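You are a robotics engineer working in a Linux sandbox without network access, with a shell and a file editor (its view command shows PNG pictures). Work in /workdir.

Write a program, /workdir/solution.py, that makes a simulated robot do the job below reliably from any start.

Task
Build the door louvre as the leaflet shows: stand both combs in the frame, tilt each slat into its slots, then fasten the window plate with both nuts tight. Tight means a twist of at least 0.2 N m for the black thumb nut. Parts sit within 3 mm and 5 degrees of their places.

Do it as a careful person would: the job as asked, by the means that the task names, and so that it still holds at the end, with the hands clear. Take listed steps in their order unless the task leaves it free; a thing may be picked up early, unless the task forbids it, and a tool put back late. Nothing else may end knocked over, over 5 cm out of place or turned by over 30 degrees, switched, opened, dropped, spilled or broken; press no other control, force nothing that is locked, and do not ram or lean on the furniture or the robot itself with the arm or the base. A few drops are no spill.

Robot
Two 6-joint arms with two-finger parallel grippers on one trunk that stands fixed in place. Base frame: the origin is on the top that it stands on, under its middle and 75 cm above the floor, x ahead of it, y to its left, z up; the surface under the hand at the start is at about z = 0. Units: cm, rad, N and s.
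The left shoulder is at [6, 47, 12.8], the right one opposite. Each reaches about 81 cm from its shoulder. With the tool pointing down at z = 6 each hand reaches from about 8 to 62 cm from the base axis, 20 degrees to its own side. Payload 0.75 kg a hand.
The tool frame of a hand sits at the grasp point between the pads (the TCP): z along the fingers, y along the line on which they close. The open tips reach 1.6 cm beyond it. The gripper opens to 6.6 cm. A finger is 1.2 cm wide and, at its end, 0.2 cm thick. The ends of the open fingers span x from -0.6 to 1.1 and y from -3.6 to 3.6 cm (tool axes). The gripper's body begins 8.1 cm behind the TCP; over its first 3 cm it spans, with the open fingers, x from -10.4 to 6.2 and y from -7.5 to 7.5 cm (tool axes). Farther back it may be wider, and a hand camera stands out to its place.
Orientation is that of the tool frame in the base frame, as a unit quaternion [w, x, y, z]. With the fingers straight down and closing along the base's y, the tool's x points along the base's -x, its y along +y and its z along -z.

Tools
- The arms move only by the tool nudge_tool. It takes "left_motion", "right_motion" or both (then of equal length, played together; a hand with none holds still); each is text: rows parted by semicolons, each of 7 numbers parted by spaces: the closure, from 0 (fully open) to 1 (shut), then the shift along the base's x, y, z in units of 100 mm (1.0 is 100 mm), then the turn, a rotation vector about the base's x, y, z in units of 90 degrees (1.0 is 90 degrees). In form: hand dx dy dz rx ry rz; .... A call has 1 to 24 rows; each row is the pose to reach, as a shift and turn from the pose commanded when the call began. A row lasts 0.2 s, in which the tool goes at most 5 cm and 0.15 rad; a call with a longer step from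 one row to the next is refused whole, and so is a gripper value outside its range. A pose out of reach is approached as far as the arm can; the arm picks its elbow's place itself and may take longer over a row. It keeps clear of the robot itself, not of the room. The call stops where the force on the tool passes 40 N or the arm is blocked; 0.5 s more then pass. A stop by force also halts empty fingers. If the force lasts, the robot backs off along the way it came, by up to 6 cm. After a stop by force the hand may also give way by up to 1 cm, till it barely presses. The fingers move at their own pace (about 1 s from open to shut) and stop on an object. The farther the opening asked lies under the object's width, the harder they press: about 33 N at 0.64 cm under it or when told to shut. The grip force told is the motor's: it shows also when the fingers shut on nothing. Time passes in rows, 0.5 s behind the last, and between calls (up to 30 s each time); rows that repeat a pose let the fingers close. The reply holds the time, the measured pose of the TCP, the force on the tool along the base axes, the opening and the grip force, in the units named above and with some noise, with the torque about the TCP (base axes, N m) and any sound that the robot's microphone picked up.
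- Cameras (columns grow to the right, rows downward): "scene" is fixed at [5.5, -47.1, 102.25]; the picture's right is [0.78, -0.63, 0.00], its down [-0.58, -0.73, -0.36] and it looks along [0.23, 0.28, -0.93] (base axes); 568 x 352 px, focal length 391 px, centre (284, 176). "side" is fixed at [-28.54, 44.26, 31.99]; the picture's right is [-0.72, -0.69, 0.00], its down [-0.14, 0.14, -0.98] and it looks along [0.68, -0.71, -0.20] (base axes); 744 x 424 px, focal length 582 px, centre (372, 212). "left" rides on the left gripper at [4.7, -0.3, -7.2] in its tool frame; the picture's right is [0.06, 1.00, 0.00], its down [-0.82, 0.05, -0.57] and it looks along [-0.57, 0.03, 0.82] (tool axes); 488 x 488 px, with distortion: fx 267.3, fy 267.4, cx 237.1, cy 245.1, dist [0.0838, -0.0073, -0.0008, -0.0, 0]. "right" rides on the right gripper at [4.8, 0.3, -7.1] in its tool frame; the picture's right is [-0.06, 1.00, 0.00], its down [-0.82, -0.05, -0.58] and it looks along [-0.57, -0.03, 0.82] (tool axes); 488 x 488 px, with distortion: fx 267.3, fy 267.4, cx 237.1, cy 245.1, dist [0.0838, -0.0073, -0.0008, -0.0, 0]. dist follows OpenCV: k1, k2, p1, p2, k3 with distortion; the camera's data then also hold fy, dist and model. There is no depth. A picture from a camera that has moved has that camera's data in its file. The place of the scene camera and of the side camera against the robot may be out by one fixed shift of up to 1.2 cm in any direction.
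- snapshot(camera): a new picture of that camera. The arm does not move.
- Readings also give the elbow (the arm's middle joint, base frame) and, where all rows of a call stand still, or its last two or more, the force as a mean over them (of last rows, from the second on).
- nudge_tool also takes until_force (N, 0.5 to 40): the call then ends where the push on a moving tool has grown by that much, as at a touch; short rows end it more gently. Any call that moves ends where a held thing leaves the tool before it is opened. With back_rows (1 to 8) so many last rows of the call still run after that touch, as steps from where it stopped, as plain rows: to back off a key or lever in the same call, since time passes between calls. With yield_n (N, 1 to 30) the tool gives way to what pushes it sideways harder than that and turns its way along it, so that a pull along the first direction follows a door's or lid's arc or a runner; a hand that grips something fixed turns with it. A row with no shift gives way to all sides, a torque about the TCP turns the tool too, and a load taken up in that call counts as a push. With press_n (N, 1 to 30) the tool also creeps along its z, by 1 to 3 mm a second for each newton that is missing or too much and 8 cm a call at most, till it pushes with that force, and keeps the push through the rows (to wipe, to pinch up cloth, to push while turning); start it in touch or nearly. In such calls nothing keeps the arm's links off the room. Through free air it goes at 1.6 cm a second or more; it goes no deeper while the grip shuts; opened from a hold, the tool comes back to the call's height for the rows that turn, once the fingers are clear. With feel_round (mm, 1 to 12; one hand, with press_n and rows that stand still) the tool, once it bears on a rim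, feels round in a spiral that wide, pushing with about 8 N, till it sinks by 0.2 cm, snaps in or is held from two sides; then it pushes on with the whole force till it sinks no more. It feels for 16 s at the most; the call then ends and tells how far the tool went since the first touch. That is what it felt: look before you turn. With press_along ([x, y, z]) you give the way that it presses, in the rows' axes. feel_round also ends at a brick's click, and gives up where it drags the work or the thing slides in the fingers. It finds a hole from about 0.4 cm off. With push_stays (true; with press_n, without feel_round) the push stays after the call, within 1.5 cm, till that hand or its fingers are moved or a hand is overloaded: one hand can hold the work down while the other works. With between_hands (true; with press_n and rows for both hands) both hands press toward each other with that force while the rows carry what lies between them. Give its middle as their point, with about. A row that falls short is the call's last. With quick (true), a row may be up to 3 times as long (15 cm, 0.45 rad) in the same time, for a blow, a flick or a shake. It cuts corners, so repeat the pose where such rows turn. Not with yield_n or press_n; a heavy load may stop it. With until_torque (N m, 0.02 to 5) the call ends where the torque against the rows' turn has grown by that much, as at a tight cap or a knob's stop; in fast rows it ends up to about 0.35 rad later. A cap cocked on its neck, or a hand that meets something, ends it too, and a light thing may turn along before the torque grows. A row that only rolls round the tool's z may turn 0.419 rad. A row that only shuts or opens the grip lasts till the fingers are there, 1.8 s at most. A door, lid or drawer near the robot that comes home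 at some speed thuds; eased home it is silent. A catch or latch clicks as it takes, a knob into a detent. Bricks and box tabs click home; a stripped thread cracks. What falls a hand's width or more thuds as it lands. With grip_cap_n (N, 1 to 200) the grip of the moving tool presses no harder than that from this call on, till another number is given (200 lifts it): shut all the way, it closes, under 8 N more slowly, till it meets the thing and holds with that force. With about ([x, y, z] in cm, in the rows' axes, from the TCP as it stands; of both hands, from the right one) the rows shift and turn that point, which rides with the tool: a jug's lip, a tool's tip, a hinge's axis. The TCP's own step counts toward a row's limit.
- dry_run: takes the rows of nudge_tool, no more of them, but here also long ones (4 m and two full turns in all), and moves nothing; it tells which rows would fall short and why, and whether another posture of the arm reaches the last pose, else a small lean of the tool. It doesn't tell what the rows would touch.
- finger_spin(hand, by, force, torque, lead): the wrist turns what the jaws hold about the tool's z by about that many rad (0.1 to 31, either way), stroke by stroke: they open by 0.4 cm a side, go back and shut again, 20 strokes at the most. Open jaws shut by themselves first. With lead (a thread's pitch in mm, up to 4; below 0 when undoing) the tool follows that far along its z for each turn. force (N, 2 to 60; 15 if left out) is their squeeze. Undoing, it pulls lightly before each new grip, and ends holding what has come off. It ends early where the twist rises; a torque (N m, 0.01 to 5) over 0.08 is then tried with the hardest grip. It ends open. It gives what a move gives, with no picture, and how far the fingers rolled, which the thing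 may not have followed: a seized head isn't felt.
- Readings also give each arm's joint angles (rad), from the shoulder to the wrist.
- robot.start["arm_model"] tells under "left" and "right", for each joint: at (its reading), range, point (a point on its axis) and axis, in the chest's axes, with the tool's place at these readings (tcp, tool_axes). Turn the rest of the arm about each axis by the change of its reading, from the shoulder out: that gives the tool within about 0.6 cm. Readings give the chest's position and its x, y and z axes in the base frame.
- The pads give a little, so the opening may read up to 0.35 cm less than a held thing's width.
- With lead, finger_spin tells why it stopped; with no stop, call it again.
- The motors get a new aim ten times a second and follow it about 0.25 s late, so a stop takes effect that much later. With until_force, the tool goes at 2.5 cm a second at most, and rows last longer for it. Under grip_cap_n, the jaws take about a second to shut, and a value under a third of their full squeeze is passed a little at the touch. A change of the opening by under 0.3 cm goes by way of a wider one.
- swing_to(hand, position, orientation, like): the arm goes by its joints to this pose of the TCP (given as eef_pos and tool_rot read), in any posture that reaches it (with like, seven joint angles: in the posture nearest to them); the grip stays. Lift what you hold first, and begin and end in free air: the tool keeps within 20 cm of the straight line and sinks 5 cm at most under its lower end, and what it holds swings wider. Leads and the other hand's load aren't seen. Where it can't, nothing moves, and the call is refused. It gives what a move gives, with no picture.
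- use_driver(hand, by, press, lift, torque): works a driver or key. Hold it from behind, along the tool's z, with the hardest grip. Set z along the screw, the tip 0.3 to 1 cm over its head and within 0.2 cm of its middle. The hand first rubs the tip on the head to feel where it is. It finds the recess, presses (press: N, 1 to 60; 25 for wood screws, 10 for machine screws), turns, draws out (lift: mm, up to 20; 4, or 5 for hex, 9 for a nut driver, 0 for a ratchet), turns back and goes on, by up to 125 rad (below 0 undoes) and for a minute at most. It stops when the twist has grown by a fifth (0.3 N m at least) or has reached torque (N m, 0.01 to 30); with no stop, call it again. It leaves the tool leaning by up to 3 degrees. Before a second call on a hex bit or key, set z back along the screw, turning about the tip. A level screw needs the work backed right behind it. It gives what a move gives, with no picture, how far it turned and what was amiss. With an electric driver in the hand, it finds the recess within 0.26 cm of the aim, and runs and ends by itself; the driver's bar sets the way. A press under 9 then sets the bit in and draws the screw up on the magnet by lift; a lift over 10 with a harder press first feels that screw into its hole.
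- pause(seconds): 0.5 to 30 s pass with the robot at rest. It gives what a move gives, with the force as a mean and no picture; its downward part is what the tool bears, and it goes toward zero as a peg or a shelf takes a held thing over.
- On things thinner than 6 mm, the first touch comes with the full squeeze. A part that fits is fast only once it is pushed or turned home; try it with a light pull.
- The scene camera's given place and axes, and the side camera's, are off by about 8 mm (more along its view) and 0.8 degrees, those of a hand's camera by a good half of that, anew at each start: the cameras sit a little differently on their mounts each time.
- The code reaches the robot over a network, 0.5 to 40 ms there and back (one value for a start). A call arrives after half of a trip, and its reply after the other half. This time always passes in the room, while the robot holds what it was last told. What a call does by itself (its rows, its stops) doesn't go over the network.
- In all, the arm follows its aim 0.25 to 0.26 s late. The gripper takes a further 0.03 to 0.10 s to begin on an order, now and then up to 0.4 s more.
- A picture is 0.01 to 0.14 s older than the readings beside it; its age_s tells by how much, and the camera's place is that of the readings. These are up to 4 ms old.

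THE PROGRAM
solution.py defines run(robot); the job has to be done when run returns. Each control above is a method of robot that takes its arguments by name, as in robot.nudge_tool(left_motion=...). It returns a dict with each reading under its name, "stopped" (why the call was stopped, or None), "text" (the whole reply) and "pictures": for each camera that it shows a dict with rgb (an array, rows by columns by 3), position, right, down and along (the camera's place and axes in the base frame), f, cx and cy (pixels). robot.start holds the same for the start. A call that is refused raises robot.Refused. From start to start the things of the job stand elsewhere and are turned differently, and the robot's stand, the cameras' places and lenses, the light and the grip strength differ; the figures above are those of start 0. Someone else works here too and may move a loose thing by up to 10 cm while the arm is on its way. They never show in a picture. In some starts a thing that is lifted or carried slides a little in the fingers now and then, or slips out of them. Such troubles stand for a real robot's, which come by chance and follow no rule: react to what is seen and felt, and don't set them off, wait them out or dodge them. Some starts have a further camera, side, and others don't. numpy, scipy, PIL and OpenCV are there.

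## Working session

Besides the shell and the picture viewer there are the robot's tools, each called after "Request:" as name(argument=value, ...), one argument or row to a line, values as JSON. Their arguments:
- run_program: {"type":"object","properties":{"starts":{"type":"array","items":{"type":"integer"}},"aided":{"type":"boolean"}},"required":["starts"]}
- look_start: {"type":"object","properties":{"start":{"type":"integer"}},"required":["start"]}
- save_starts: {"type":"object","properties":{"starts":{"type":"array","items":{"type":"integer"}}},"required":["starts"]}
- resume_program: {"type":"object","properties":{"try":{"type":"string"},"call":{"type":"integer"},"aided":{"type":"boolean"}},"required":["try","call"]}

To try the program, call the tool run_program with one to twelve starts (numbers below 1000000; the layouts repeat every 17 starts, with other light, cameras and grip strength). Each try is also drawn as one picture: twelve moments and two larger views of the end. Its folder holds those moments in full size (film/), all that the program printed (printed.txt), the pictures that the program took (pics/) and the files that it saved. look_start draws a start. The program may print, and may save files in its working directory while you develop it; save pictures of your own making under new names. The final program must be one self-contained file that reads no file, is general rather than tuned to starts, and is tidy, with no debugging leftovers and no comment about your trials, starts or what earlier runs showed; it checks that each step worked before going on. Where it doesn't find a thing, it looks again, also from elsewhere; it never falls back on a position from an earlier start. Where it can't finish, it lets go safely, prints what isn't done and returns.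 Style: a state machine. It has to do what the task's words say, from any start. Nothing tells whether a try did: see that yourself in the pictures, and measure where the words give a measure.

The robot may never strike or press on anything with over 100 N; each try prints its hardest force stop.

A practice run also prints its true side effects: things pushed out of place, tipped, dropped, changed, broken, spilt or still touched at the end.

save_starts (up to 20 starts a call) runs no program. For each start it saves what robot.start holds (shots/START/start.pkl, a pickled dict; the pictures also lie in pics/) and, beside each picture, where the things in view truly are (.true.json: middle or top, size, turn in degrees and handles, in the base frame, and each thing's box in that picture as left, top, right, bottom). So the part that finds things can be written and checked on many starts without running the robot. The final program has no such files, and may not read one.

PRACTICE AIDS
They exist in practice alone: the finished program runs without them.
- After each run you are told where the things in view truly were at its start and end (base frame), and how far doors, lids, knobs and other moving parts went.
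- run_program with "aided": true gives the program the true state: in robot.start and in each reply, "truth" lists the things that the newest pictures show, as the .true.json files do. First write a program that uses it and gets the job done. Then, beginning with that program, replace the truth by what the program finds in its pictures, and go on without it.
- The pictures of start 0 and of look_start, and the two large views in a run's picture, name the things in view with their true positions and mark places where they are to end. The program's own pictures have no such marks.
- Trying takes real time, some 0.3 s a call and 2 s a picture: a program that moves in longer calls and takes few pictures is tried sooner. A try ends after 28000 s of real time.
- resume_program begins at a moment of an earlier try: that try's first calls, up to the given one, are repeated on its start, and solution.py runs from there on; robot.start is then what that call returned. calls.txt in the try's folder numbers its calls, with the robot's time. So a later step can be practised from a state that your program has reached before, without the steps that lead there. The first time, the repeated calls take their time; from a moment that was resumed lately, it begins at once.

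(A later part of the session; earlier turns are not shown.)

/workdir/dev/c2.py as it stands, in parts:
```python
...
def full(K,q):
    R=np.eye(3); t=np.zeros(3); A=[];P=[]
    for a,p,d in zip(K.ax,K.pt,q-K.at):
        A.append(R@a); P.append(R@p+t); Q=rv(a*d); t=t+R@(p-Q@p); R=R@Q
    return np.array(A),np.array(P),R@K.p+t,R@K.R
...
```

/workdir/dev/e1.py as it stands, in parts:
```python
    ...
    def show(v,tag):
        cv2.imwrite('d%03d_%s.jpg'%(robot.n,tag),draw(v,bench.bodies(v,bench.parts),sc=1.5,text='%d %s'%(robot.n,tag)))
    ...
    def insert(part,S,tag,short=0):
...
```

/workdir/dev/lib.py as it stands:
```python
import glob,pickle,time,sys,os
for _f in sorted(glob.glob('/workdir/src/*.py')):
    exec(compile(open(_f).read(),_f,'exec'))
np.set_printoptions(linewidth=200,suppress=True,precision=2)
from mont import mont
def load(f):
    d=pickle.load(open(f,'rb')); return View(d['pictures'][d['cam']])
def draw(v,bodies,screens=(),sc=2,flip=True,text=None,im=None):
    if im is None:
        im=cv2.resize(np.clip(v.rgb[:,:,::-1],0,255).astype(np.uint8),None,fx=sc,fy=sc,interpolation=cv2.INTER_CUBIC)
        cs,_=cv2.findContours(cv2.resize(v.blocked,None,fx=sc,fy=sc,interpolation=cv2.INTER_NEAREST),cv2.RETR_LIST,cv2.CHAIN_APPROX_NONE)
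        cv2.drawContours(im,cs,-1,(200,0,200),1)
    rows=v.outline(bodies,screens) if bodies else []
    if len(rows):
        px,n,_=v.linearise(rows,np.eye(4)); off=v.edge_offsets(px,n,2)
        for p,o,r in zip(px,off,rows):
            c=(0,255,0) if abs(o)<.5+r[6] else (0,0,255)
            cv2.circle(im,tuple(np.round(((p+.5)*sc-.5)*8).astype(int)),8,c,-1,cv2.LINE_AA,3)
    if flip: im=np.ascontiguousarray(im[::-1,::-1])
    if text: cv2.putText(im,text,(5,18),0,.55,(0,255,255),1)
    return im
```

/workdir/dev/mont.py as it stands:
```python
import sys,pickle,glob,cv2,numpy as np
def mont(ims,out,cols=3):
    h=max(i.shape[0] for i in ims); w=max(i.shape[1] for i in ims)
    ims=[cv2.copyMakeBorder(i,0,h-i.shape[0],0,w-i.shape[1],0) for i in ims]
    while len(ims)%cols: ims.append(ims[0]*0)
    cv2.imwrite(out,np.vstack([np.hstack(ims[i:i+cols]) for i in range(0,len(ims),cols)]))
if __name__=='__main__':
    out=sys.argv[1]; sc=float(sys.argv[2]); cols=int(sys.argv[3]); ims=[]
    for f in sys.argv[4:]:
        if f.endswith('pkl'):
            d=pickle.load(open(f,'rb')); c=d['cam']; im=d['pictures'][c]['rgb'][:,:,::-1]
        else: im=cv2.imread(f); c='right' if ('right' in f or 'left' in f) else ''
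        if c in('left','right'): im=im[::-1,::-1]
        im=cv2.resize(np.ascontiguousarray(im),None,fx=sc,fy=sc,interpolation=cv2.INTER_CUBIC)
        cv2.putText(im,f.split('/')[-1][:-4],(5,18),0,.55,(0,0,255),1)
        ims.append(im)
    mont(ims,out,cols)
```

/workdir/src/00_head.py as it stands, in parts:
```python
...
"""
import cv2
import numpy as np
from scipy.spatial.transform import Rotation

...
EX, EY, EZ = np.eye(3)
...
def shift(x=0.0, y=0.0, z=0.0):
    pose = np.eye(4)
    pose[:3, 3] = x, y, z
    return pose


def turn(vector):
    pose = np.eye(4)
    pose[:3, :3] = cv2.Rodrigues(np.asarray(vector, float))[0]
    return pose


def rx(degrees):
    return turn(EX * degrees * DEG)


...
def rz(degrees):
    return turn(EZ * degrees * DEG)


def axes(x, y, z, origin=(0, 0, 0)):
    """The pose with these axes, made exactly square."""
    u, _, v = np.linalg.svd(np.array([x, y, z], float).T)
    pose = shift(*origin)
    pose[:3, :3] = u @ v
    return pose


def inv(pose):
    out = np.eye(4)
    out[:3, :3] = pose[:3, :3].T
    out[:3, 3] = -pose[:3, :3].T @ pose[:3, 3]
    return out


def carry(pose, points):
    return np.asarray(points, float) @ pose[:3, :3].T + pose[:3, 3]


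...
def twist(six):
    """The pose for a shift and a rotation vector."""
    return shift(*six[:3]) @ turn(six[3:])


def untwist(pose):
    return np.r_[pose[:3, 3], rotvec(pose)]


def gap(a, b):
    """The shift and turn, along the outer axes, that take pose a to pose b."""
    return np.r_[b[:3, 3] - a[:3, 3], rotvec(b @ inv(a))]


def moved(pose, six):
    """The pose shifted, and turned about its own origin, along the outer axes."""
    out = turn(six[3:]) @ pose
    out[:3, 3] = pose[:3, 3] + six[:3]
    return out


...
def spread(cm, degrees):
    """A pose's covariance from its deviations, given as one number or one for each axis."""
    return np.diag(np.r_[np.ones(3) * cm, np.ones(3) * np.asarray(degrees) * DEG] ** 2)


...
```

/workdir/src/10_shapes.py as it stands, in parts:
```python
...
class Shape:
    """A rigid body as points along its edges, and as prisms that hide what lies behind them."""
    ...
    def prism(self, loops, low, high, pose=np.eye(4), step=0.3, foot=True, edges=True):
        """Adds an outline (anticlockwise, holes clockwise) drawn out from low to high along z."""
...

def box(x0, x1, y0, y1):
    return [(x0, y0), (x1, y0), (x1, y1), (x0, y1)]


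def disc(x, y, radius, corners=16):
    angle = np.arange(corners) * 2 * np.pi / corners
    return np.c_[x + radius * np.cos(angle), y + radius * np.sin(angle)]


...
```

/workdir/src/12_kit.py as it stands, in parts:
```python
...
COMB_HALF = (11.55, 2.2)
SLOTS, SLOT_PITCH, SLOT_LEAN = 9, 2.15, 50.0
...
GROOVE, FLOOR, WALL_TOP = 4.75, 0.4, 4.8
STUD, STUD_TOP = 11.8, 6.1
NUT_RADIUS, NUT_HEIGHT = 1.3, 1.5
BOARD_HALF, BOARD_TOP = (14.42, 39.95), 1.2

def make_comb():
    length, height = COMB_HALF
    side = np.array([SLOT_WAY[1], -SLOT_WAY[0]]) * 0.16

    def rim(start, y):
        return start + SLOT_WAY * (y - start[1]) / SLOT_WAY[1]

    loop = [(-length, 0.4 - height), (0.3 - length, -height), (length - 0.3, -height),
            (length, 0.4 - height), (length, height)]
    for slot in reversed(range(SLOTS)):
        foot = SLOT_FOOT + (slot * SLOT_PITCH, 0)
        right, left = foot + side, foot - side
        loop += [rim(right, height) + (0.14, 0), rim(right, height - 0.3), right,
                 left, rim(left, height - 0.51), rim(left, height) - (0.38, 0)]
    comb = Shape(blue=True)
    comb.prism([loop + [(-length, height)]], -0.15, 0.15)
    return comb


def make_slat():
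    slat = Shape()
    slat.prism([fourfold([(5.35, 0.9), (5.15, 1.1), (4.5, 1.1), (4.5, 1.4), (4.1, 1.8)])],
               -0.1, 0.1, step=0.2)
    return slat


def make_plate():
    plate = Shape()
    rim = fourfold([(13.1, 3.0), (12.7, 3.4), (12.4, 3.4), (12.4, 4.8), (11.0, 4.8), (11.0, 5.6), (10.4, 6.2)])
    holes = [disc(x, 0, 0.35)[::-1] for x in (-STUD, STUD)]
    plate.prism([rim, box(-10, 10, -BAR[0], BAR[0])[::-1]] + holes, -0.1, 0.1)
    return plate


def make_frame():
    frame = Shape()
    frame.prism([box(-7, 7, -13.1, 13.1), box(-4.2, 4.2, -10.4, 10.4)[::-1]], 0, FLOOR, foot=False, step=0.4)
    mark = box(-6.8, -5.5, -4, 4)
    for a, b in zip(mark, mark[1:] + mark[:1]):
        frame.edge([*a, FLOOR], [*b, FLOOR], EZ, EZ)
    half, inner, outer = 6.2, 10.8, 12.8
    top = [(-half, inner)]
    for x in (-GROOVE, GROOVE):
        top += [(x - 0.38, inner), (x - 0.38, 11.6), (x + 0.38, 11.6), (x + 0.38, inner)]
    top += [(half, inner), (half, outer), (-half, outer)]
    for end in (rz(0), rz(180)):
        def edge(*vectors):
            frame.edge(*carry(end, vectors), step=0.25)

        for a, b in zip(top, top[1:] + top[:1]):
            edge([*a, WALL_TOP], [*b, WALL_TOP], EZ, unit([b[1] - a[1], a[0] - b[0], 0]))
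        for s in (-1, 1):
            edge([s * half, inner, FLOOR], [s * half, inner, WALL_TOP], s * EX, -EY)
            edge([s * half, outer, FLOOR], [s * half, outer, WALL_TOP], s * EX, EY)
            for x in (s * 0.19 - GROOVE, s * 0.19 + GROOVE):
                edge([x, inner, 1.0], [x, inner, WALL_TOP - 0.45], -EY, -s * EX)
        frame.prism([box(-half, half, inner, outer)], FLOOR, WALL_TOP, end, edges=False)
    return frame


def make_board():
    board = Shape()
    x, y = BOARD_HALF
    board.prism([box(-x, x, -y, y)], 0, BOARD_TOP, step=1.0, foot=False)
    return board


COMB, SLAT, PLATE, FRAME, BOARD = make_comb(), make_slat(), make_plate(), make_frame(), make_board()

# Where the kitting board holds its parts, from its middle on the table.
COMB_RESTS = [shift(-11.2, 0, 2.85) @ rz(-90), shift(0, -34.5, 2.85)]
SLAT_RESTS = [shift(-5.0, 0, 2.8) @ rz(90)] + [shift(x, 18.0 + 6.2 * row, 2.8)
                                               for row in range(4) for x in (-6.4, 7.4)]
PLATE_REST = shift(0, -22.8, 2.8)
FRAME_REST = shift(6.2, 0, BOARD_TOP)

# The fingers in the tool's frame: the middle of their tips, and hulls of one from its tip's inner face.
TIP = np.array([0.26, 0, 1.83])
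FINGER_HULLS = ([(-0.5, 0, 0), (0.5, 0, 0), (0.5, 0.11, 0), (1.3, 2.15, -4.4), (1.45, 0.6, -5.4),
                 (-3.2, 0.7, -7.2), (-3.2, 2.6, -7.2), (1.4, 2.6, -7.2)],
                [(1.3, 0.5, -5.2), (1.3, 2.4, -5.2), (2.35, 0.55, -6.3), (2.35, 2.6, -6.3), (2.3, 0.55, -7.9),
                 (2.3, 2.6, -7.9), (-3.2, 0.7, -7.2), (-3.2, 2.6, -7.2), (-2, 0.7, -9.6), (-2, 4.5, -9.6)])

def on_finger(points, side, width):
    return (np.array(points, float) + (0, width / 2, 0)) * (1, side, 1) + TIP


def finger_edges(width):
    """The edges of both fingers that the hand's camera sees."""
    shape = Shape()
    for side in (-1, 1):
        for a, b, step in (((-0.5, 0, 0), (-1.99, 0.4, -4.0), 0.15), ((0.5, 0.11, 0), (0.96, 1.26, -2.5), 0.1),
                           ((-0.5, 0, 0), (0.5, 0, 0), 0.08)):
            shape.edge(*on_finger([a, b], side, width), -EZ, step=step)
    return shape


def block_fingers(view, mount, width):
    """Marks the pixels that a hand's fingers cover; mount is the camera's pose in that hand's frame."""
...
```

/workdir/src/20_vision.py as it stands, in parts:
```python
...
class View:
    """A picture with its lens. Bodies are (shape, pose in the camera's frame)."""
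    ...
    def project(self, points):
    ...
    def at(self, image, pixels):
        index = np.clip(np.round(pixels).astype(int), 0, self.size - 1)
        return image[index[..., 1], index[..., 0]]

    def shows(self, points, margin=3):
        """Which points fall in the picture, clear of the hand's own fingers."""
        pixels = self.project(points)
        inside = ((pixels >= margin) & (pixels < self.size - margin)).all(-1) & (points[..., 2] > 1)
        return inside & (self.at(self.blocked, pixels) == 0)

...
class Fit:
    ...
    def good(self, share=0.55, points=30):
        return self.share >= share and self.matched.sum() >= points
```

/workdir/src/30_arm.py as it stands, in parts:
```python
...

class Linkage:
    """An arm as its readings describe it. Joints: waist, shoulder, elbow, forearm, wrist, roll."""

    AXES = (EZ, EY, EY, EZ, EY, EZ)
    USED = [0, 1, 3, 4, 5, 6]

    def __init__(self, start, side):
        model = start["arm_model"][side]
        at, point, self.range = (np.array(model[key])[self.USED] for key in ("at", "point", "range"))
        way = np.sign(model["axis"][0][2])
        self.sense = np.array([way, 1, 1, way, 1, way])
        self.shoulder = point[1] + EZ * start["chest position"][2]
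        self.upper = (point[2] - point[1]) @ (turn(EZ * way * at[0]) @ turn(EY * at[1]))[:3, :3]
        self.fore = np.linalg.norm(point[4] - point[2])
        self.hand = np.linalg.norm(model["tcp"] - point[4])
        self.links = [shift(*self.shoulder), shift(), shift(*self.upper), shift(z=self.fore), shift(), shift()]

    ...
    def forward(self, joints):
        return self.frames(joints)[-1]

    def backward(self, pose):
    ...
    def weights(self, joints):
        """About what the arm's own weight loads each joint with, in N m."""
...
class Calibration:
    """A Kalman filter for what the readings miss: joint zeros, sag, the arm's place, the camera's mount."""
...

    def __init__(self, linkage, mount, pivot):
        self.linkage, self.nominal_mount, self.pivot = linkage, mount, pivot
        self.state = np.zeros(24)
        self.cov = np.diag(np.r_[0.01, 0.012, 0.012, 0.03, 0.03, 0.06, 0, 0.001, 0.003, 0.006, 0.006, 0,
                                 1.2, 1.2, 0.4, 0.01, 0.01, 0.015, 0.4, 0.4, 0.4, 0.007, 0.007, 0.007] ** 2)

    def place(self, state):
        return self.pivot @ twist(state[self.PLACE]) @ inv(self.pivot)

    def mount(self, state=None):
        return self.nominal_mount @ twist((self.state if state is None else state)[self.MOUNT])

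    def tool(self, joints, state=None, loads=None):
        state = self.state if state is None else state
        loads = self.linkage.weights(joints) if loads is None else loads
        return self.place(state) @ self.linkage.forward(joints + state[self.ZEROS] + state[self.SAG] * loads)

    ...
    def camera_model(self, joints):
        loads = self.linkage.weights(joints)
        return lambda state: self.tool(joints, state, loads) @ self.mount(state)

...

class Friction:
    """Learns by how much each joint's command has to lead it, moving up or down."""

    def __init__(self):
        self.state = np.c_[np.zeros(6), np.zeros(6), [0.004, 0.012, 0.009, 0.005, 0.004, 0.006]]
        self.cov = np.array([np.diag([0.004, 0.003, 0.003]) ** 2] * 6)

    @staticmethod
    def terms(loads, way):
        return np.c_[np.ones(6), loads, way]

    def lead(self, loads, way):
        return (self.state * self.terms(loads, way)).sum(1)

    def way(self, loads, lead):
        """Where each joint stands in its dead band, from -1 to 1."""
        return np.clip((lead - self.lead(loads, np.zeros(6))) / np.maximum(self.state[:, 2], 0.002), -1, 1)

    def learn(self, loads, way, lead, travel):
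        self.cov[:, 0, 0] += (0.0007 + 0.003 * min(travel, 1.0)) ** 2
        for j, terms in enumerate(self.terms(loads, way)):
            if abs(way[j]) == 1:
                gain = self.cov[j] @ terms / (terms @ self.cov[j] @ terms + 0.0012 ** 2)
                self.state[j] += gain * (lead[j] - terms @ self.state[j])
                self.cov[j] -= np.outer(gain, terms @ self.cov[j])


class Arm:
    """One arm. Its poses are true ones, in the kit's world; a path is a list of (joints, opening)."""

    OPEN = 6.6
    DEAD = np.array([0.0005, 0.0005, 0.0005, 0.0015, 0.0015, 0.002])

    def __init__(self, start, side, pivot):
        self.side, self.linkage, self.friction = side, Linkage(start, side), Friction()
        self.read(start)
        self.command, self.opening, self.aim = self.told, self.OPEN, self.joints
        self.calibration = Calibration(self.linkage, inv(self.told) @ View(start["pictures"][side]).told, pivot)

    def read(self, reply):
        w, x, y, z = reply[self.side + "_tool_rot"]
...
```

```bash
cd /workdir; python3 - <<'E'
import re
p='src/12_kit.py'; s=open(p).read()
s=s.replace("""        frame.prism([box(-half, half, inner, outer)], FLOOR, WALL_TOP, end, edges=False)
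    return frame
""","""        frame.prism([box(-half, half, inner, outer)], FLOOR, WALL_TOP, end, edges=False)
        frame.prism([disc(0, STUD, 0.3)], WALL_TOP, STUD_TOP, end, foot=False)
    return frame


def make_nut():
    nut = Shape()
    nut.prism([disc(0, 0, NUT_RADIUS, 32)], -WHEEL / 2, WHEEL / 2, step=0.25)
    nut.prism([disc(0, 0, 0.7)], -NUT_FOOT, -WHEEL / 2, edges=False)
    bore = disc(0, 0, 0.3, 12)
    for a, b in zip(bore, np.roll(bore, -1, 0)):
        nut.edge([*a, WHEEL / 2], [*b, WHEEL / 2], EZ, EZ)
    return nut
""")
s=s.replace("NUT_RADIUS, NUT_HEIGHT = 1.3, 1.5","NUT_RADIUS, WHEEL, NUT_FOOT = 1.29, 1.0, 1.0")
s=s.replace("""    board.prism([box(-x, x, -y, y)], 0, BOARD_TOP, step=1.0, foot=False)
    return board


COMB, SLAT, PLATE, FRAME, BOARD = make_comb(), make_slat(), make_plate(), make_frame(), make_board()

""","""    board.prism([box(-x, x, -y, y)], 0, BOARD_TOP, step=1.0, foot=False)
    blocks = [(rest, 5.7, 1.2) for rest in COMB_RESTS] + [(rest, 3.0, 0.9) for rest in SLAT_RESTS]
    for rest, x, y in blocks + [(PLATE_REST @ shift(x), 0.6, 6.0) for x in (-6.9, 6.9)]:
        board.prism([box(-x, x, -y, y)], -1.6, -0.16, rest, edges=False)
    return board


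""")
a=s.index("# Where the kitting board holds"); b=s.index("# The fingers in the tool's frame")
rests=s[a:b]
s=s[:a]+"COMB, SLAT, PLATE, NUT = make_comb(), make_slat(), make_plate(), make_nut()\nFRAME, BOARD = make_frame(), make_board()\n\n"+s[b:]
s=s.replace("\n\ndef make_comb():","\n"+rests+"\ndef make_comb():")
s=s.replace("TIP = np.array([0.26, 0, 1.83])","TIP = np.array([0.26, 0, 1.83])")
s=s.replace('''def finger_edges(width):''','''def hand_points(width):
    """Points on the fingers, the gripper's body and the wrist."""
    finger = [(-0.5, 0, 0), (0.5, 0.1, 0), (-1.2, 0.3, -2), (0.9, 1.0, -2), (-2.1, 0.5, -4.4), (1.3, 2.15, -4.4),
              (-3.2, 2.6, -7.2), (2.35, 2.6, -6.5)]
    body = [(x, y, z) for x in np.linspace(-10.4, 6.2, 6) for y in np.linspace(-7.5, 7.5, 5) for z in (-8.1, -11.1)]
    wrist = [(x, y, z) for x in (-3, 5) for y in (-3, 3) for z in (-15, -19)]
    return np.vstack([on_finger(finger, -1, width), on_finger(finger, 1, width), body, wrist])


def finger_edges(width):''')
open(p,'w').write(s)

p='src/10_shapes.py'; s=open(p).read()
s=s.replace('''def box(x0''','''class Terrain:
    """The heights of the bodies that stand on the table, each widened by some room to spare."""

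    CELL, CORNER, SIZE = 0.2, np.array([-20.0, -100.0]), np.array([550, 850])

    def __init__(self, bodies, spare):
        self.heights = np.zeros(self.SIZE[::-1], np.float32)
        blocks = [carry(pose @ inv(into), list(itertools.product(*zip(least, most))))
                  for shape, pose in bodies for into, least, most, _ in shape.prisms]
        for corners in sorted(blocks, key=lambda corners: corners[:, 2].max()):
            cv2.fillConvexPoly(self.heights, cv2.convexHull(self.cells(corners)), float(corners[:, 2].max()))
        size = 2 * int(round(spare / self.CELL)) + 1
        self.heights = cv2.dilate(self.heights, cv2.getStructuringElement(cv2.MORPH_ELLIPSE, (size, size)))

    def cells(self, points):
        return np.clip(np.round((points[..., :2] - self.CORNER) / self.CELL), 0, self.SIZE - 1).astype(np.int32)

    def under(self, points):
        cells = self.cells(points)
        return self.heights[cells[..., 1], cells[..., 0]]

    def clearance(self, points):
        return (points[..., 2] - self.under(points)).min(-1)


def box(x0''')
open(p,'w').write(s)
p='src/00_head.py'; s=open(p).read()
s=s.replace("import cv2\n","import itertools\n\nimport cv2\n").replace("from scipy.spatial.transform","from scipy.spatial.distance import cdist\nfrom scipy.spatial.transform")
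open(p,'w').write(s)

p='src/30_arm.py'; s=open(p).read()
s=s.replace('''class Linkage:''','''class Trouble(Exception):
    """A step did not work; the message says how."""


class Linkage:''',1)
a=s.index("class Friction:")
s=s[:a]+'''class Friction:
    """A Kalman filter for how far each joint's command has to lead it, moving up or down."""

    def __init__(self):
        self.state = np.r_[np.zeros(6), 0, 0.002, 0.004, 0, 0, 0, 0.005, 0.012, 0.009, 0.004, 0.0035, 0.005]
        self.cov = np.diag(np.repeat([0.004, 0.003, 0.002], 6) ** 2)

    @staticmethod
    def terms(loads, way):
        return np.c_[np.eye(6), np.diag(loads), np.diag(way)]

    def lead(self, loads, way):
        return self.terms(loads, way) @ self.state

    def way(self, loads, lead):
        """Where each joint stands in its dead band, from -1 to 1."""
        return np.clip((lead - self.lead(loads, np.zeros(6))) / np.maximum(self.state[12:], 0.002), -1, 1)

    def learn(self, loads, way, lead, travel, noise):
        self.cov[:6, :6] += np.eye(6) * (0.0007 + 0.002 * min(travel, 1.0)) ** 2
        pushed = np.abs(way) == 1
        terms = self.terms(loads, way)[pushed]
        gain = self.cov @ terms.T @ np.linalg.inv(terms @ self.cov @ terms.T + noise[np.ix_(pushed, pushed)])
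        self.state = self.state + gain @ (lead[pushed] - terms @ self.state)
        self.cov = self.cov - gain @ terms @ self.cov


class Arm:
    """One arm. Its poses are true ones, in the kit's world; load is the part that it holds."""

    OPEN = 6.6
    DEAD = np.array([0.001, 0.001, 0.001, 0.003, 0.002, 0.004])

    def __init__(self, start, side, pivot):
        self.side, self.linkage, self.friction, self.load = side, Linkage(start, side), Friction(), None
        self.read(start)
        self.command, self.opening, self.aim = self.told, self.OPEN, self.joints
        self.calibration = Calibration(self.linkage, inv(self.told) @ View(start["pictures"][side]).told, pivot)

    def read(self, reply):
        w, x, y, z = reply[self.side + "_tool_rot"]
        self.told = shift(*reply[self.side + "_eef_pos"]) @ turn(Rotation.from_quat([x, y, z, w]).as_rotvec())
        self.joints = self.linkage.backward(self.told)
        self.width, self.squeeze = reply[self.side + "_gripper_width"], reply[self.side + "_grasp_force"]
        self.force = np.array(reply[self.side + "_force"])

    @property
    def pose(self):
        return self.calibration.tool(self.joints)

    @property
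    def camera(self):
        return self.pose @ self.calibration.mount()

    def margin(self, *poses):
        return min(self.linkage.margin(self.calibration.joints(pose)) for pose in poses)

    def miss(self, pose):
        """How far the fingertips are from where this pose would put them."""
        return carry(self.pose, TIP) - carry(pose, TIP)

    def points(self):
        """Points on the hand and its load, in the tool's frame."""
        load = [carry(self.load.grip, self.load.shape.table[::12, :3])] if self.load else []
        return np.vstack([hand_points(self.width), *load])

    def path(self):
        return Path(self)

    def commands(self, path):
        """The poses to command so that the joints, in spite of their friction, follow the path."""
        way = self.friction.way(self.linkage.weights(self.joints), self.linkage.backward(self.command) - self.joints)
        anchor, pushed, rows = self.joints, np.zeros(6), []
        for joints, opening in path:
            moving = np.abs(joints - anchor) > np.where((joints - anchor) * pushed > 0, 0, self.DEAD)
            way = np.where(moving, np.sign(joints - anchor), way)
            anchor, pushed = np.where(moving, joints, anchor), np.where(moving, way, pushed)
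            lead = self.friction.lead(self.linkage.weights(anchor), way)
            rows.append((self.linkage.forward(anchor + lead), opening, pushed, joints))
        return rows

    def learn_friction(self, pushed, travel):
        """The tool's aim scatters in its turn about the TCP, which is no friction and is weighed less."""
        turns = np.array([self.linkage.backward(self.told @ turn(0.004 * axis)) - self.joints for axis in np.eye(3)])
        lead = self.linkage.backward(self.command) - self.joints
        self.friction.learn(self.linkage.weights(self.joints), pushed, lead, travel,
                            turns.T @ turns + np.eye(6) * 0.0012 ** 2)


class Path(list):
    """An arm's rows of (joints, opening), built up from where it was last aimed."""

    def __init__(self, arm):
        super().__init__()
        self.arm, self.joints, self.opening = arm, arm.aim, arm.opening

    @property
    def end(self):
        return self.arm.calibration.tool(self.joints)

    def add(self, joints):
        self.joints = joints
        self.append((joints, self.opening))
        return self

    def to(self, pose):
        return self.add(self.arm.calibration.joints(pose))

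    def swing(self, pose, terrain):
        """Goes there by the joints, easing in and out, and higher where something is in the way."""
        calibration, parts = self.arm.calibration, np.linspace(0, 1, 21)
        poses = [calibration.tool(self.joints + (calibration.joints(pose) - self.joints) * part) for part in parts]
        lack = np.maximum(2.0 - terrain.clearance(np.array([carry(p, self.arm.points()) for p in poses])), 0)
        lack = np.maximum(lack - lack[0] * (1 - parts) ** 4 - lack[-1] * parts ** 4, 0)[1:-1, None]
        tents = np.minimum(parts / parts[1:-1, None], (1 - parts) / (1 - parts[1:-1, None]))
        poses = [shift(z=rise) @ p for rise, p in zip((lack * np.sin(tents * np.pi / 2)).max(0), poses)]
        steps = np.linalg.norm(np.array([gap(a, b) for a, b in zip(poses, poses[1:])]).reshape(-1, 2, 3), axis=2)
        rows = np.r_[0, np.cumsum((steps / (4.3, 0.138)).max(1) + 1e-6)]
        speeds = np.r_[0.5, np.ones(max(int(np.ceil(rows[-1])) - 1, 0)), 0.5]
        joints = np.array([calibration.joints(p) for p in poses])
        for row in np.cumsum(speeds) / speeds.sum() * rows[-1]:
            self.add(np.array([np.interp(row, rows, angles) for angles in joints.T]))
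        return self

    def line(self, pose, step=1.5):
        """Goes there straight, by rows of this length."""
        start = self.end
        six = gap(start, pose)
        count = int(np.ceil(max(np.linalg.norm(six[:3]) / step, np.linalg.norm(six[3:]) / 0.1, 0.01) - 0.005))
        for part in np.arange(1, count + 1) / count:
            self.to(moved(start, six * part))
        return self

    def by(self, vector, step=1.5):
        return self.line(shift(*vector) @ self.end, step)

    def back(self, distance, step=1.5):
        return self.line(self.end @ shift(z=-distance), step)

    def wait(self, rows=1):
        for _ in range(rows):
            self.add(self.joints)
        return self

    def fingers(self, opening):
        """Sets the opening from the next row on."""
        self.opening = min(opening, self.arm.OPEN)
        return self


class Body:
    """Both arms: plays their paths and keeps track of what was commanded."""

    def __init__(self, robot, pivot):
        self.robot = robot
        self.left, self.right = self.arms = [Arm(robot.start, side, pivot) for side in ("left", "right")]

    def other(self, arm):
        return self.left if arm is self.right else self.right

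    def take(self, reply):
        for arm in self.arms:
            arm.read(reply)
        return reply

    def anchor(self, arm):
        """Gives the arm a known command again, after a call that moved it by itself."""
        loads = arm.linkage.weights(arm.joints)
        joints = arm.joints + arm.friction.lead(loads, np.zeros(6))
        arm.command = arm.linkage.forward(joints)
        x, y, z, w = Rotation.from_matrix(arm.command[:3, :3]).as_quat()
        self.take(self.robot.swing_to(hand=arm.side, position=arm.command[:3, 3].tolist(), orientation=[w, x, y, z],
                                      like=np.insert(joints * arm.linkage.sense, 2, 0.0).tolist()))
        arm.aim = arm.joints

    def play(self, *paths, **options):
        """Plays the paths together; gives the joints' last ways, or None if the robot stopped."""
        rows = {path.arm: self.within_limits(path.arm, path.arm.commands(path)) for path in paths if path}
        count = max(map(len, rows.values()), default=0)
        for first in range(0, count, 24):
            chunks = {arm: [mine[min(i, len(mine) - 1)] for i in range(first, min(first + 24, count))]
                      for arm, mine in rows.items()}
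            motions = {arm.side + "_motion": ";".join(self.row(arm, *row[:2]) for row in chunk)
                       for arm, chunk in chunks.items()}
            stopped = self.take(self.robot.nudge_tool(**motions, **options))["stopped"]
            for arm, chunk in chunks.items():
                arm.command, arm.opening, _, arm.aim = chunk[-1]
                if stopped:
                    arm.command, arm.aim = arm.told, arm.joints
            if stopped:
                return None
        return {arm: mine[-1][2] for arm, mine in rows.items()}

    def move(self, *paths):
        """Plays paths through free air."""
        before = {arm: arm.joints for arm in self.arms}
        ways = self.play(*self.staggered(*paths) if len(paths) == 2 else paths)
        if ways is None:
            raise Trouble("a move was stopped")
        for arm, pushed in ways.items():
            if np.linalg.norm(arm.miss(arm.calibration.tool(arm.aim))) > 2.0:
                arm.aim = arm.joints
                raise Trouble("the %s hand fell short" % arm.side)
            arm.learn_friction(pushed, np.abs(arm.joints - before[arm]).max())

    def push(self, path, **options):
        """Plays a path that may meet something; gives how far the fingertips are from its end."""
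        self.play(path, **options)
        path.arm.aim = path.arm.joints
        return path.arm.miss(path.end)

    def approach(self, path, pose, way, within):
        """Comes to the pose along the way, and once more while the fingertips are not within reach of it."""
        for _ in range(3):
            self.move(path.line(shift(*-way) @ pose).line(pose, 0.5))
            if np.linalg.norm(path.arm.miss(pose)) < within:
                break
            path = path.arm.path()

    def grip(self, arm, opening, **options):
        """Moves the fingers alone and waits for them."""
        arm.opening = min(opening, arm.OPEN)
        row = self.row(arm, arm.command, arm.opening)
        if self.take(self.robot.nudge_tool(**{arm.side + "_motion": row}, **options))["stopped"]:
            arm.command = arm.told
        arm.aim = arm.joints

    @staticmethod
    def staggered(first, second):
        """Lets one of two paths wait as long as it takes for the hands to keep apart."""
        clouds = [[carry(path.arm.calibration.tool(joints), path.arm.points())
                   for joints in [path.arm.aim] + [row[0] for row in path]] for path in (first, second)]
        apart = np.array([[cdist(a, b).min() for b in clouds[1]] for a in clouds[0]])
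        time = np.arange(len(first) + len(second) + 1)

        def merit(delay):
            rows = np.clip(time + min(delay, 0), 0, len(first)), np.clip(time - max(delay, 0), 0, len(second))
            return np.minimum(apart[rows], 5).min() - 0.01 * max(len(first) - min(delay, 0), len(second) + max(delay, 0))

        delay = max(range(-len(second), len(first) + 1), key=merit)
        late = second if delay > 0 else first
        late[:0] = [(late.arm.aim, late.arm.opening)] * abs(delay)
        return first, second

    @staticmethod
    def within_limits(arm, rows):
        """Splits the rows that are longer than the robot takes."""
        out, last = [], arm.command
        for pose, *rest in rows:
            six = gap(last, pose)
            count = int(max(np.linalg.norm(six[:3]) / 4.9, np.linalg.norm(six[3:]) / 0.148)) + 1
            out += [(moved(last, six * (i + 1) / count), *rest) for i in range(count)]
            last = pose
        return out

    @staticmethod
    def row(arm, pose, opening):
        six = gap(arm.command, pose) / np.repeat([10, np.pi / 2], 3)
        return " ".join("%.6f" % value for value in (1 - opening / arm.OPEN, *six))
'''
open(p,'w').write(s)
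E
grep -n "Friction\|friction.state" -r runs/006_start0/printed.txt | head; tail -16 runs/006_start0/printed.txt | cut -c1-200
```

```text
    look right slat 0.71 855 [-0.02  0.02  0.01  0.06  0.08  0.07]
    meas slat_done 0.14 13 [ 0.14  0.    0.04 -0.04  0.11 -0.44] sd [0.1  0.11 0.14 1.44 1.05 1.19]
    truth [ 42.4  -20.58   4.46] [{'name': 'louvre slat', 'centre': [43.6, -6.5, 2.8], 'size': [3.6, 10.7, 0.2], 'yaw': -90.0, 'tilt': 0, 'foot_top_z': [2.7, 2.9]}, {'name': 'louvre slat', 'centre': [
{'swing_to': 1.80680251121521, 'nudge_tool': 224.31042766571045, 'snapshot': 59.120980978012085} 299.8534879684448 180.6
[[-4.52  0.    5.13]
 [ 6.47 -4.38 11.92]
 [-4.59 -4.2   9.99]
 [ 0.52 -9.62  3.46]
 [ 1.4  -3.06  4.06]
 [-6.18  0.    5.75]] [[  9.56   0.     4.08]
 [ -6.99  -2.87  10.05]
 [ 39.76  -4.     7.12]
 [-17.51  -2.01   3.01]
 [-27.01  -1.85   2.42]
 [ 16.17   0.     5.82]]
[-0.01 -0.   -0.    0.08 -0.02  0.04  0.    0.   -0.   -0.   -0.    0.   -1.5  -0.67  0.03 -0.   -0.   -0.01  0.2  -0.09 -0.55 -0.01  0.   -0.  ] [-0.    0.    0.    0.01  0.01 -0.01  0.    0.   -0.  
```

```bash
cd /workdir; python3 - <<'E'
p='src/30_arm.py'; s=open(p).read()
s=s.replace("np.r_[np.zeros(6), 0, 0.002, 0.004, 0, 0, 0, 0.005, 0.012, 0.009, 0.004, 0.0035, 0.005]","np.r_[np.zeros(7), np.full(4, -0.003), 0, 0.005, 0.012, 0.009, 0.0035, 0.0035, 0.005]")
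s=s.replace("np.repeat([0.004, 0.003, 0.002], 6)","np.repeat([0.004, 0.002, 0.002], 6)")
s=s.replace("""
    def __init__(self, linkage, mount, pivot):
        self.linkage, self.nominal_mount, self.pivot = linkage, mount, pivot""","""    PIVOT = shift(35, -15, 0)

    def __init__(self, linkage, mount):
        self.linkage, self.nominal_mount = linkage, mount""")
s=s.replace("self.pivot @ twist(state[self.PLACE]) @ inv(self.pivot)","self.PIVOT @ twist(state[self.PLACE]) @ inv(self.PIVOT)")
s=s.replace("def __init__(self, start, side, pivot):","def __init__(self, start, side):").replace(".told, pivot)",".told)")
s=s.replace("def __init__(self, robot, pivot):","def __init__(self, robot):").replace("Arm(robot.start, side, pivot)","Arm(robot.start, side)")
open(p,'w').write(s)
p='src/12_kit.py'; s=open(p).read()
s=s.replace("FRAME_REST = shift(6.2, 0, BOARD_TOP)\n","""FRAME_REST = shift(6.2, 0, BOARD_TOP)

# Where they belong in the frame, in the leaflet's order.
COMB_SEATS = [shift(x, 0, 2.6) @ axes(-EY, EZ, -EX) for x in (GROOVE, -GROOVE)]
SLAT_SEATS = [shift(0, 8.22 - SLOT_PITCH * slot, 3.26) @ rx(SLOT_LEAN) for slot in range(SLOTS)]
PLATE_SEAT = shift(z=WALL_TOP + 0.1) @ rz(90)
NUT_SEATS = [shift(0, y, WALL_TOP + 0.2 + NUT_FOOT) for y in (STUD, -STUD)]
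""")
open(p,'w').write(s)
E
cat > src/40_bench.py <<'E'


# ---------------------------------------------------------------------------------------------
# What lies where
# ---------------------------------------------------------------------------------------------

class Part:
    """A thing on the bench. While an arm holds it, grip is its pose in that tool's frame."""

    def __init__(self, shape, place=None):
        self.shape, self.place = shape, place
        self.holder, self.grip, self.fitted = None, None, False

    @property
    def pose(self):
        return self.holder.pose @ self.grip if self.holder else self.place

    @pose.setter
    def pose(self, pose):
        self.place, self.grip = pose, inv(self.holder.pose) @ pose if self.holder else None

    def give_to(self, arm):
        pose = self.pose
        if self.holder:
            self.holder.load = None
        if arm:
            arm.load = self
        self.holder = arm
        self.pose = pose


def kit_parts(board):
    rests = ([(BOARD, shift()), (FRAME, FRAME_REST), (PLATE, PLATE_REST)]
             + [(COMB, rest) for rest in COMB_RESTS] + [(SLAT, rest) for rest in SLAT_RESTS])
    return [Part(shape, board @ rest) for shape, rest in rests]


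def find_board(view):
    """The kitting board's pose in a fixed camera's picture, from its green and the blue combs; or None."""
    cell, into = 0.5, inv(view.told)
    ground = np.stack(np.meshgrid(np.arange(-10, 90, cell), np.arange(-90, 70, cell), [2.0]), -1)[:, :, 0]
    points = carry(into, ground)
    green, blue = ((view.at(mask, view.project(points)) & view.shows(points)).astype(np.float32)
                   for mask in (view.is_green, view.is_blue))
    patch = np.stack(np.meshgrid(*[np.arange(-45, 45.1, cell)] * 2, [0.0]), -1)[:, :, 0]

    def covers(pose, half):
        return (np.abs(carry(inv(pose), patch)[..., :2]) < half).all(-1).astype(np.float32)

    guesses = []
    for yaw in range(0, 360, 3):
        combs = sum(covers(rz(yaw) @ rest, np.add(COMB_HALF, 0.5)) for rest in COMB_RESTS)
        score = (cv2.filter2D(green, -1, covers(rz(yaw), BOARD_HALF), borderType=cv2.BORDER_CONSTANT)
                 + cv2.filter2D(blue, -1, 3 * combs, borderType=cv2.BORDER_CONSTANT))
        guesses.append((score.max(), yaw, *ground.reshape(-1, 3)[score.argmax(), :2]))
    _, yaw, x, y = max(guesses)
    board = into @ shift(x, y) @ rz(yaw)
    for cov, tries in ((spread(1.2, (0.8, 0.8, 2)), 400), (spread(0.3, 0.4), 20)):
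        fit = view.fit([(part.shape, part.pose) for part in kit_parts(board)], board, cov, tries=tries)
        board = fit.pose
    board = view.told @ board
    return shift(*board[:2, 3]) @ turn(EZ * np.arctan2(board[1, 0], board[0, 0])) if fit.good(0.45, 400) else None


class Bench:
    """The parts, and the looks that keep them and the arms' calibration up to date."""

    def __init__(self, robot, body):
        self.robot, self.body, self.parts = robot, body, []

    def lay_out(self, board):
        self.parts = kit_parts(board) + [Part(NUT), Part(NUT)]
        self.board, self.frame = self.parts[:2]

    def picture(self, camera):
        return View(self.robot.snapshot(camera=camera)["pictures"][camera])

    def known(self, *besides):
        return [part for part in self.parts if part.pose is not None and part not in besides]

    def terrain(self, *besides, spare=1.5):
        return Terrain([(part.shape, part.pose) for part in self.known(*besides) if not part.holder], spare)

    @staticmethod
    def bodies(view, parts):
        return [(part.shape, inv(view.camera) @ part.pose) for part in parts]

    def learn_mount(self, arm, view):
        """Finds the camera's place on the hand from where the fingers show."""
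        calibration = arm.calibration
        mount = calibration.mount()
        fit = view.fit([(finger_edges(arm.width), inv(mount))], np.eye(4), spread(0.4, 0.35), tries=120)
        if fit.good(0.85):
            calibration.learn(calibration.mount, mount @ inv(fit.pose), fit.cov + spread(0.05, 0.1))
        return fit.good(0.85)

    def look(self, arm, view=None):
        """Takes a picture with the hand's camera and calibrates the arm on the parts that lie still."""
        view = view or self.picture(arm.side)
        view.camera = arm.camera
        for hand in self.body.arms:
            block_fingers(view, inv(hand.pose) @ view.camera, hand.width)
        model = arm.calibration.camera_model(arm.joints)
        doubt = arm.calibration.doubt(model)
        still = [part for part in self.known() if not part.holder]
        tries = int(np.clip(200 * np.sqrt(np.trace(doubt[:3, :3])), 20, 600))
        fit = view.fit(self.bodies(view, still), np.eye(4), doubt + spread(0.12, 0.25),
                       self.bodies(view, self.known(*still)), tries)
        view.kit, view.calibrated = fit, fit.good(0.6, 120)
        if view.calibrated:
            arm.calibration.learn(model, view.camera @ inv(fit.pose), fit.cov + spread(0.025, 0.05))
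            view.camera = arm.camera
        return view

    def measure(self, view, part, cov, guess=None, tries=40):
        """Fits one part near a guess, with this covariance in its own frame; the fit's pose is in the world."""
        pose = inv(view.camera) @ (part.pose if guess is None else guess)
        fit = view.fit([(part.shape, pose)], pose, cov, self.bodies(view, self.known(part)), tries)
        fit.pose = view.camera @ fit.pose
        return fit

    def update(self, view, part, cov, share=0.7, points=25):
        """Moves the part to where the picture shows it; tells whether it does."""
        fit = self.measure(view, part, cov)
        if fit.good(share, points):
            part.pose = fit.pose
        return fit.good(share, points)
E
cd dev; cat > t2.py <<'E'
from lib import *
from multiprocessing import Pool
class Rb: pass
def one(n):
    cv2.setNumThreads(1)
    s=pickle.load(open('/workdir/shots/%d/start.pkl'%n,'rb')); r=Rb(); r.start=s
    t=time.process_time(); K=find_board(View(s['pictures']['scene'])); t=time.process_time()-t
    if K is None: return n,None
    K2=find_board(View(s['pictures']['side'])) if 'side' in s['pictures'] else None
    body=Body(r); b=Bench(r,body); b.lay_out(K); out=[n,'%.1fs'%t,untwist(K)[[0,1,5]]*[1,1,57.3], None if K2 is None else untwist(K2)[[0,1,5]]*[1,1,57.3]]
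    for a in body.arms:
        v=View(s['pictures'][a.side]); m=b.learn_mount(a,v); v=b.look(a,v)
        out+=[m,'%.2f %d'%(v.kit.share,v.kit.matched.sum()),(inv(K)@a.pose)[:3,3]+[36.2,-24.5,0]-a.told[:3,3]]
    return out
with Pool(4) as p:
    for o in p.map(one,range(17)): print(*o)
E
nproc; OMP_NUM_THREADS=1 python3 t2.py
```

```text
2
0 2.3s [ 33.17 -24.61   0.46] [ 40.31 -30.5    0.84] True 0.97 894 [-0.23 -0.51  0.28] True 0.95 1247 [-0.11 -0.08  0.23]
1 2.5s [ 36.48 -24.04   0.19] [ 35.67 -24.16  -0.05] True 0.97 988 [-0.23 -0.23  0.21] True 0.96 1194 [ 0.15 -0.03  0.24]
2 2.5s [ 34.93 -24.51   0.01] [ 36.08 -24.8   -0.13] True 0.00 0 [ 1.28  0.01 -0.  ] True 0.93 1112 [-0.34  0.12  0.34]
3 2.1s [ 36.93 -24.42   0.67] [ 36.28 -23.28   0.18] True 0.98 907 [-0.31 -0.12  0.32] True 0.95 1096 [-0.13 -0.01  0.29]
4 2.4s [ 38.05 -24.12  -0.31] [ 35.83 -25.02  -0.34] True 0.97 1013 [-0.1  -0.44  0.22] True 0.95 913 [-0.2  -0.07  0.25]
5 2.6s [ 35.46 -26.34  -0.29] [ 36.81 -24.67   0.2 ] True 0.98 1186 [-0.34 -0.49  0.33] True 0.94 1800 [ 0.21 -0.57  0.23]
6 2.6s [ 35.45 -24.18  -0.27] [ 35.36 -23.13  -0.05] True 0.97 1307 [-0.52 -0.18  0.42] True 0.95 1601 [-0.71  0.29  0.4 ]
7 2.1s [ 36.08 -23.16  -0.13] [ 37.   -23.96   0.01] True 0.97 834 [-0.21 -0.12 -0.41] False 0.95 1465 [-0.85 -0.68  0.74]
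8 2.2s [ 37.47 -27.05   0.34] [ 36.92 -24.67   0.07] True 1.00 789 [-0.4  -0.47  0.17] True 0.94 1265 [-0.24  0.23  0.26]
9 2.0s [ 35.81 -24.05   0.23] [ 36.12 -25.66  -0.06] True 0.00 0 [ 0.68 -0.47 -0.  ] False 0.95 1621 [-0.24 -0.24  0.11]
10 2.5s [ 37.84 -23.89  -0.36] [ 37.38 -24.05   0.24] True 0.99 1096 [0.46 0.62 0.4 ] True 0.94 1970 [-0.05 -0.49  0.34]
11 2.4s [ 36.65 -24.96   0.96] [ 36.   -24.65  -0.46] True 0.95 1230 [-0.32  0.11  0.28] True 0.95 1586 [-0.27  0.03  0.43]
12 2.1s [ 35.44 -28.22   0.18] [ 37.5  -27.8    0.84] True 1.00 681 [0.   5.53 0.3 ] True 0.92 635 [-0.01  5.08  0.26]
13 2.0s [ 34.55 -22.92  -0.49] [ 35.91 -23.85   0.19] True 0.97 992 [-0.52 -0.2   0.34] True 0.95 1771 [-0.03 -0.48  0.35]
14 2.6s [ 38.13 -25.14  -0.47] [ 37.07 -24.73   0.34] True 0.98 856 [-0.32 -0.13  0.12] True 0.96 2237 [ 0.42 -0.07 -0.07]
15 2.4s [ 36.42 -23.66   0.08] [ 35.17 -23.15  -0.08] True 0.98 899 [-0.17  0.16  0.41] True 0.92 1610 [-0.05  0.26  0.19]
16 2.0s [ 35.85 -23.17  -0.46] [ 35.3  -23.42   0.43] True 0.96 888 [-0.19 -0.46  0.01] True 0.91 987 [-0.07 -0.25  0.22]
```

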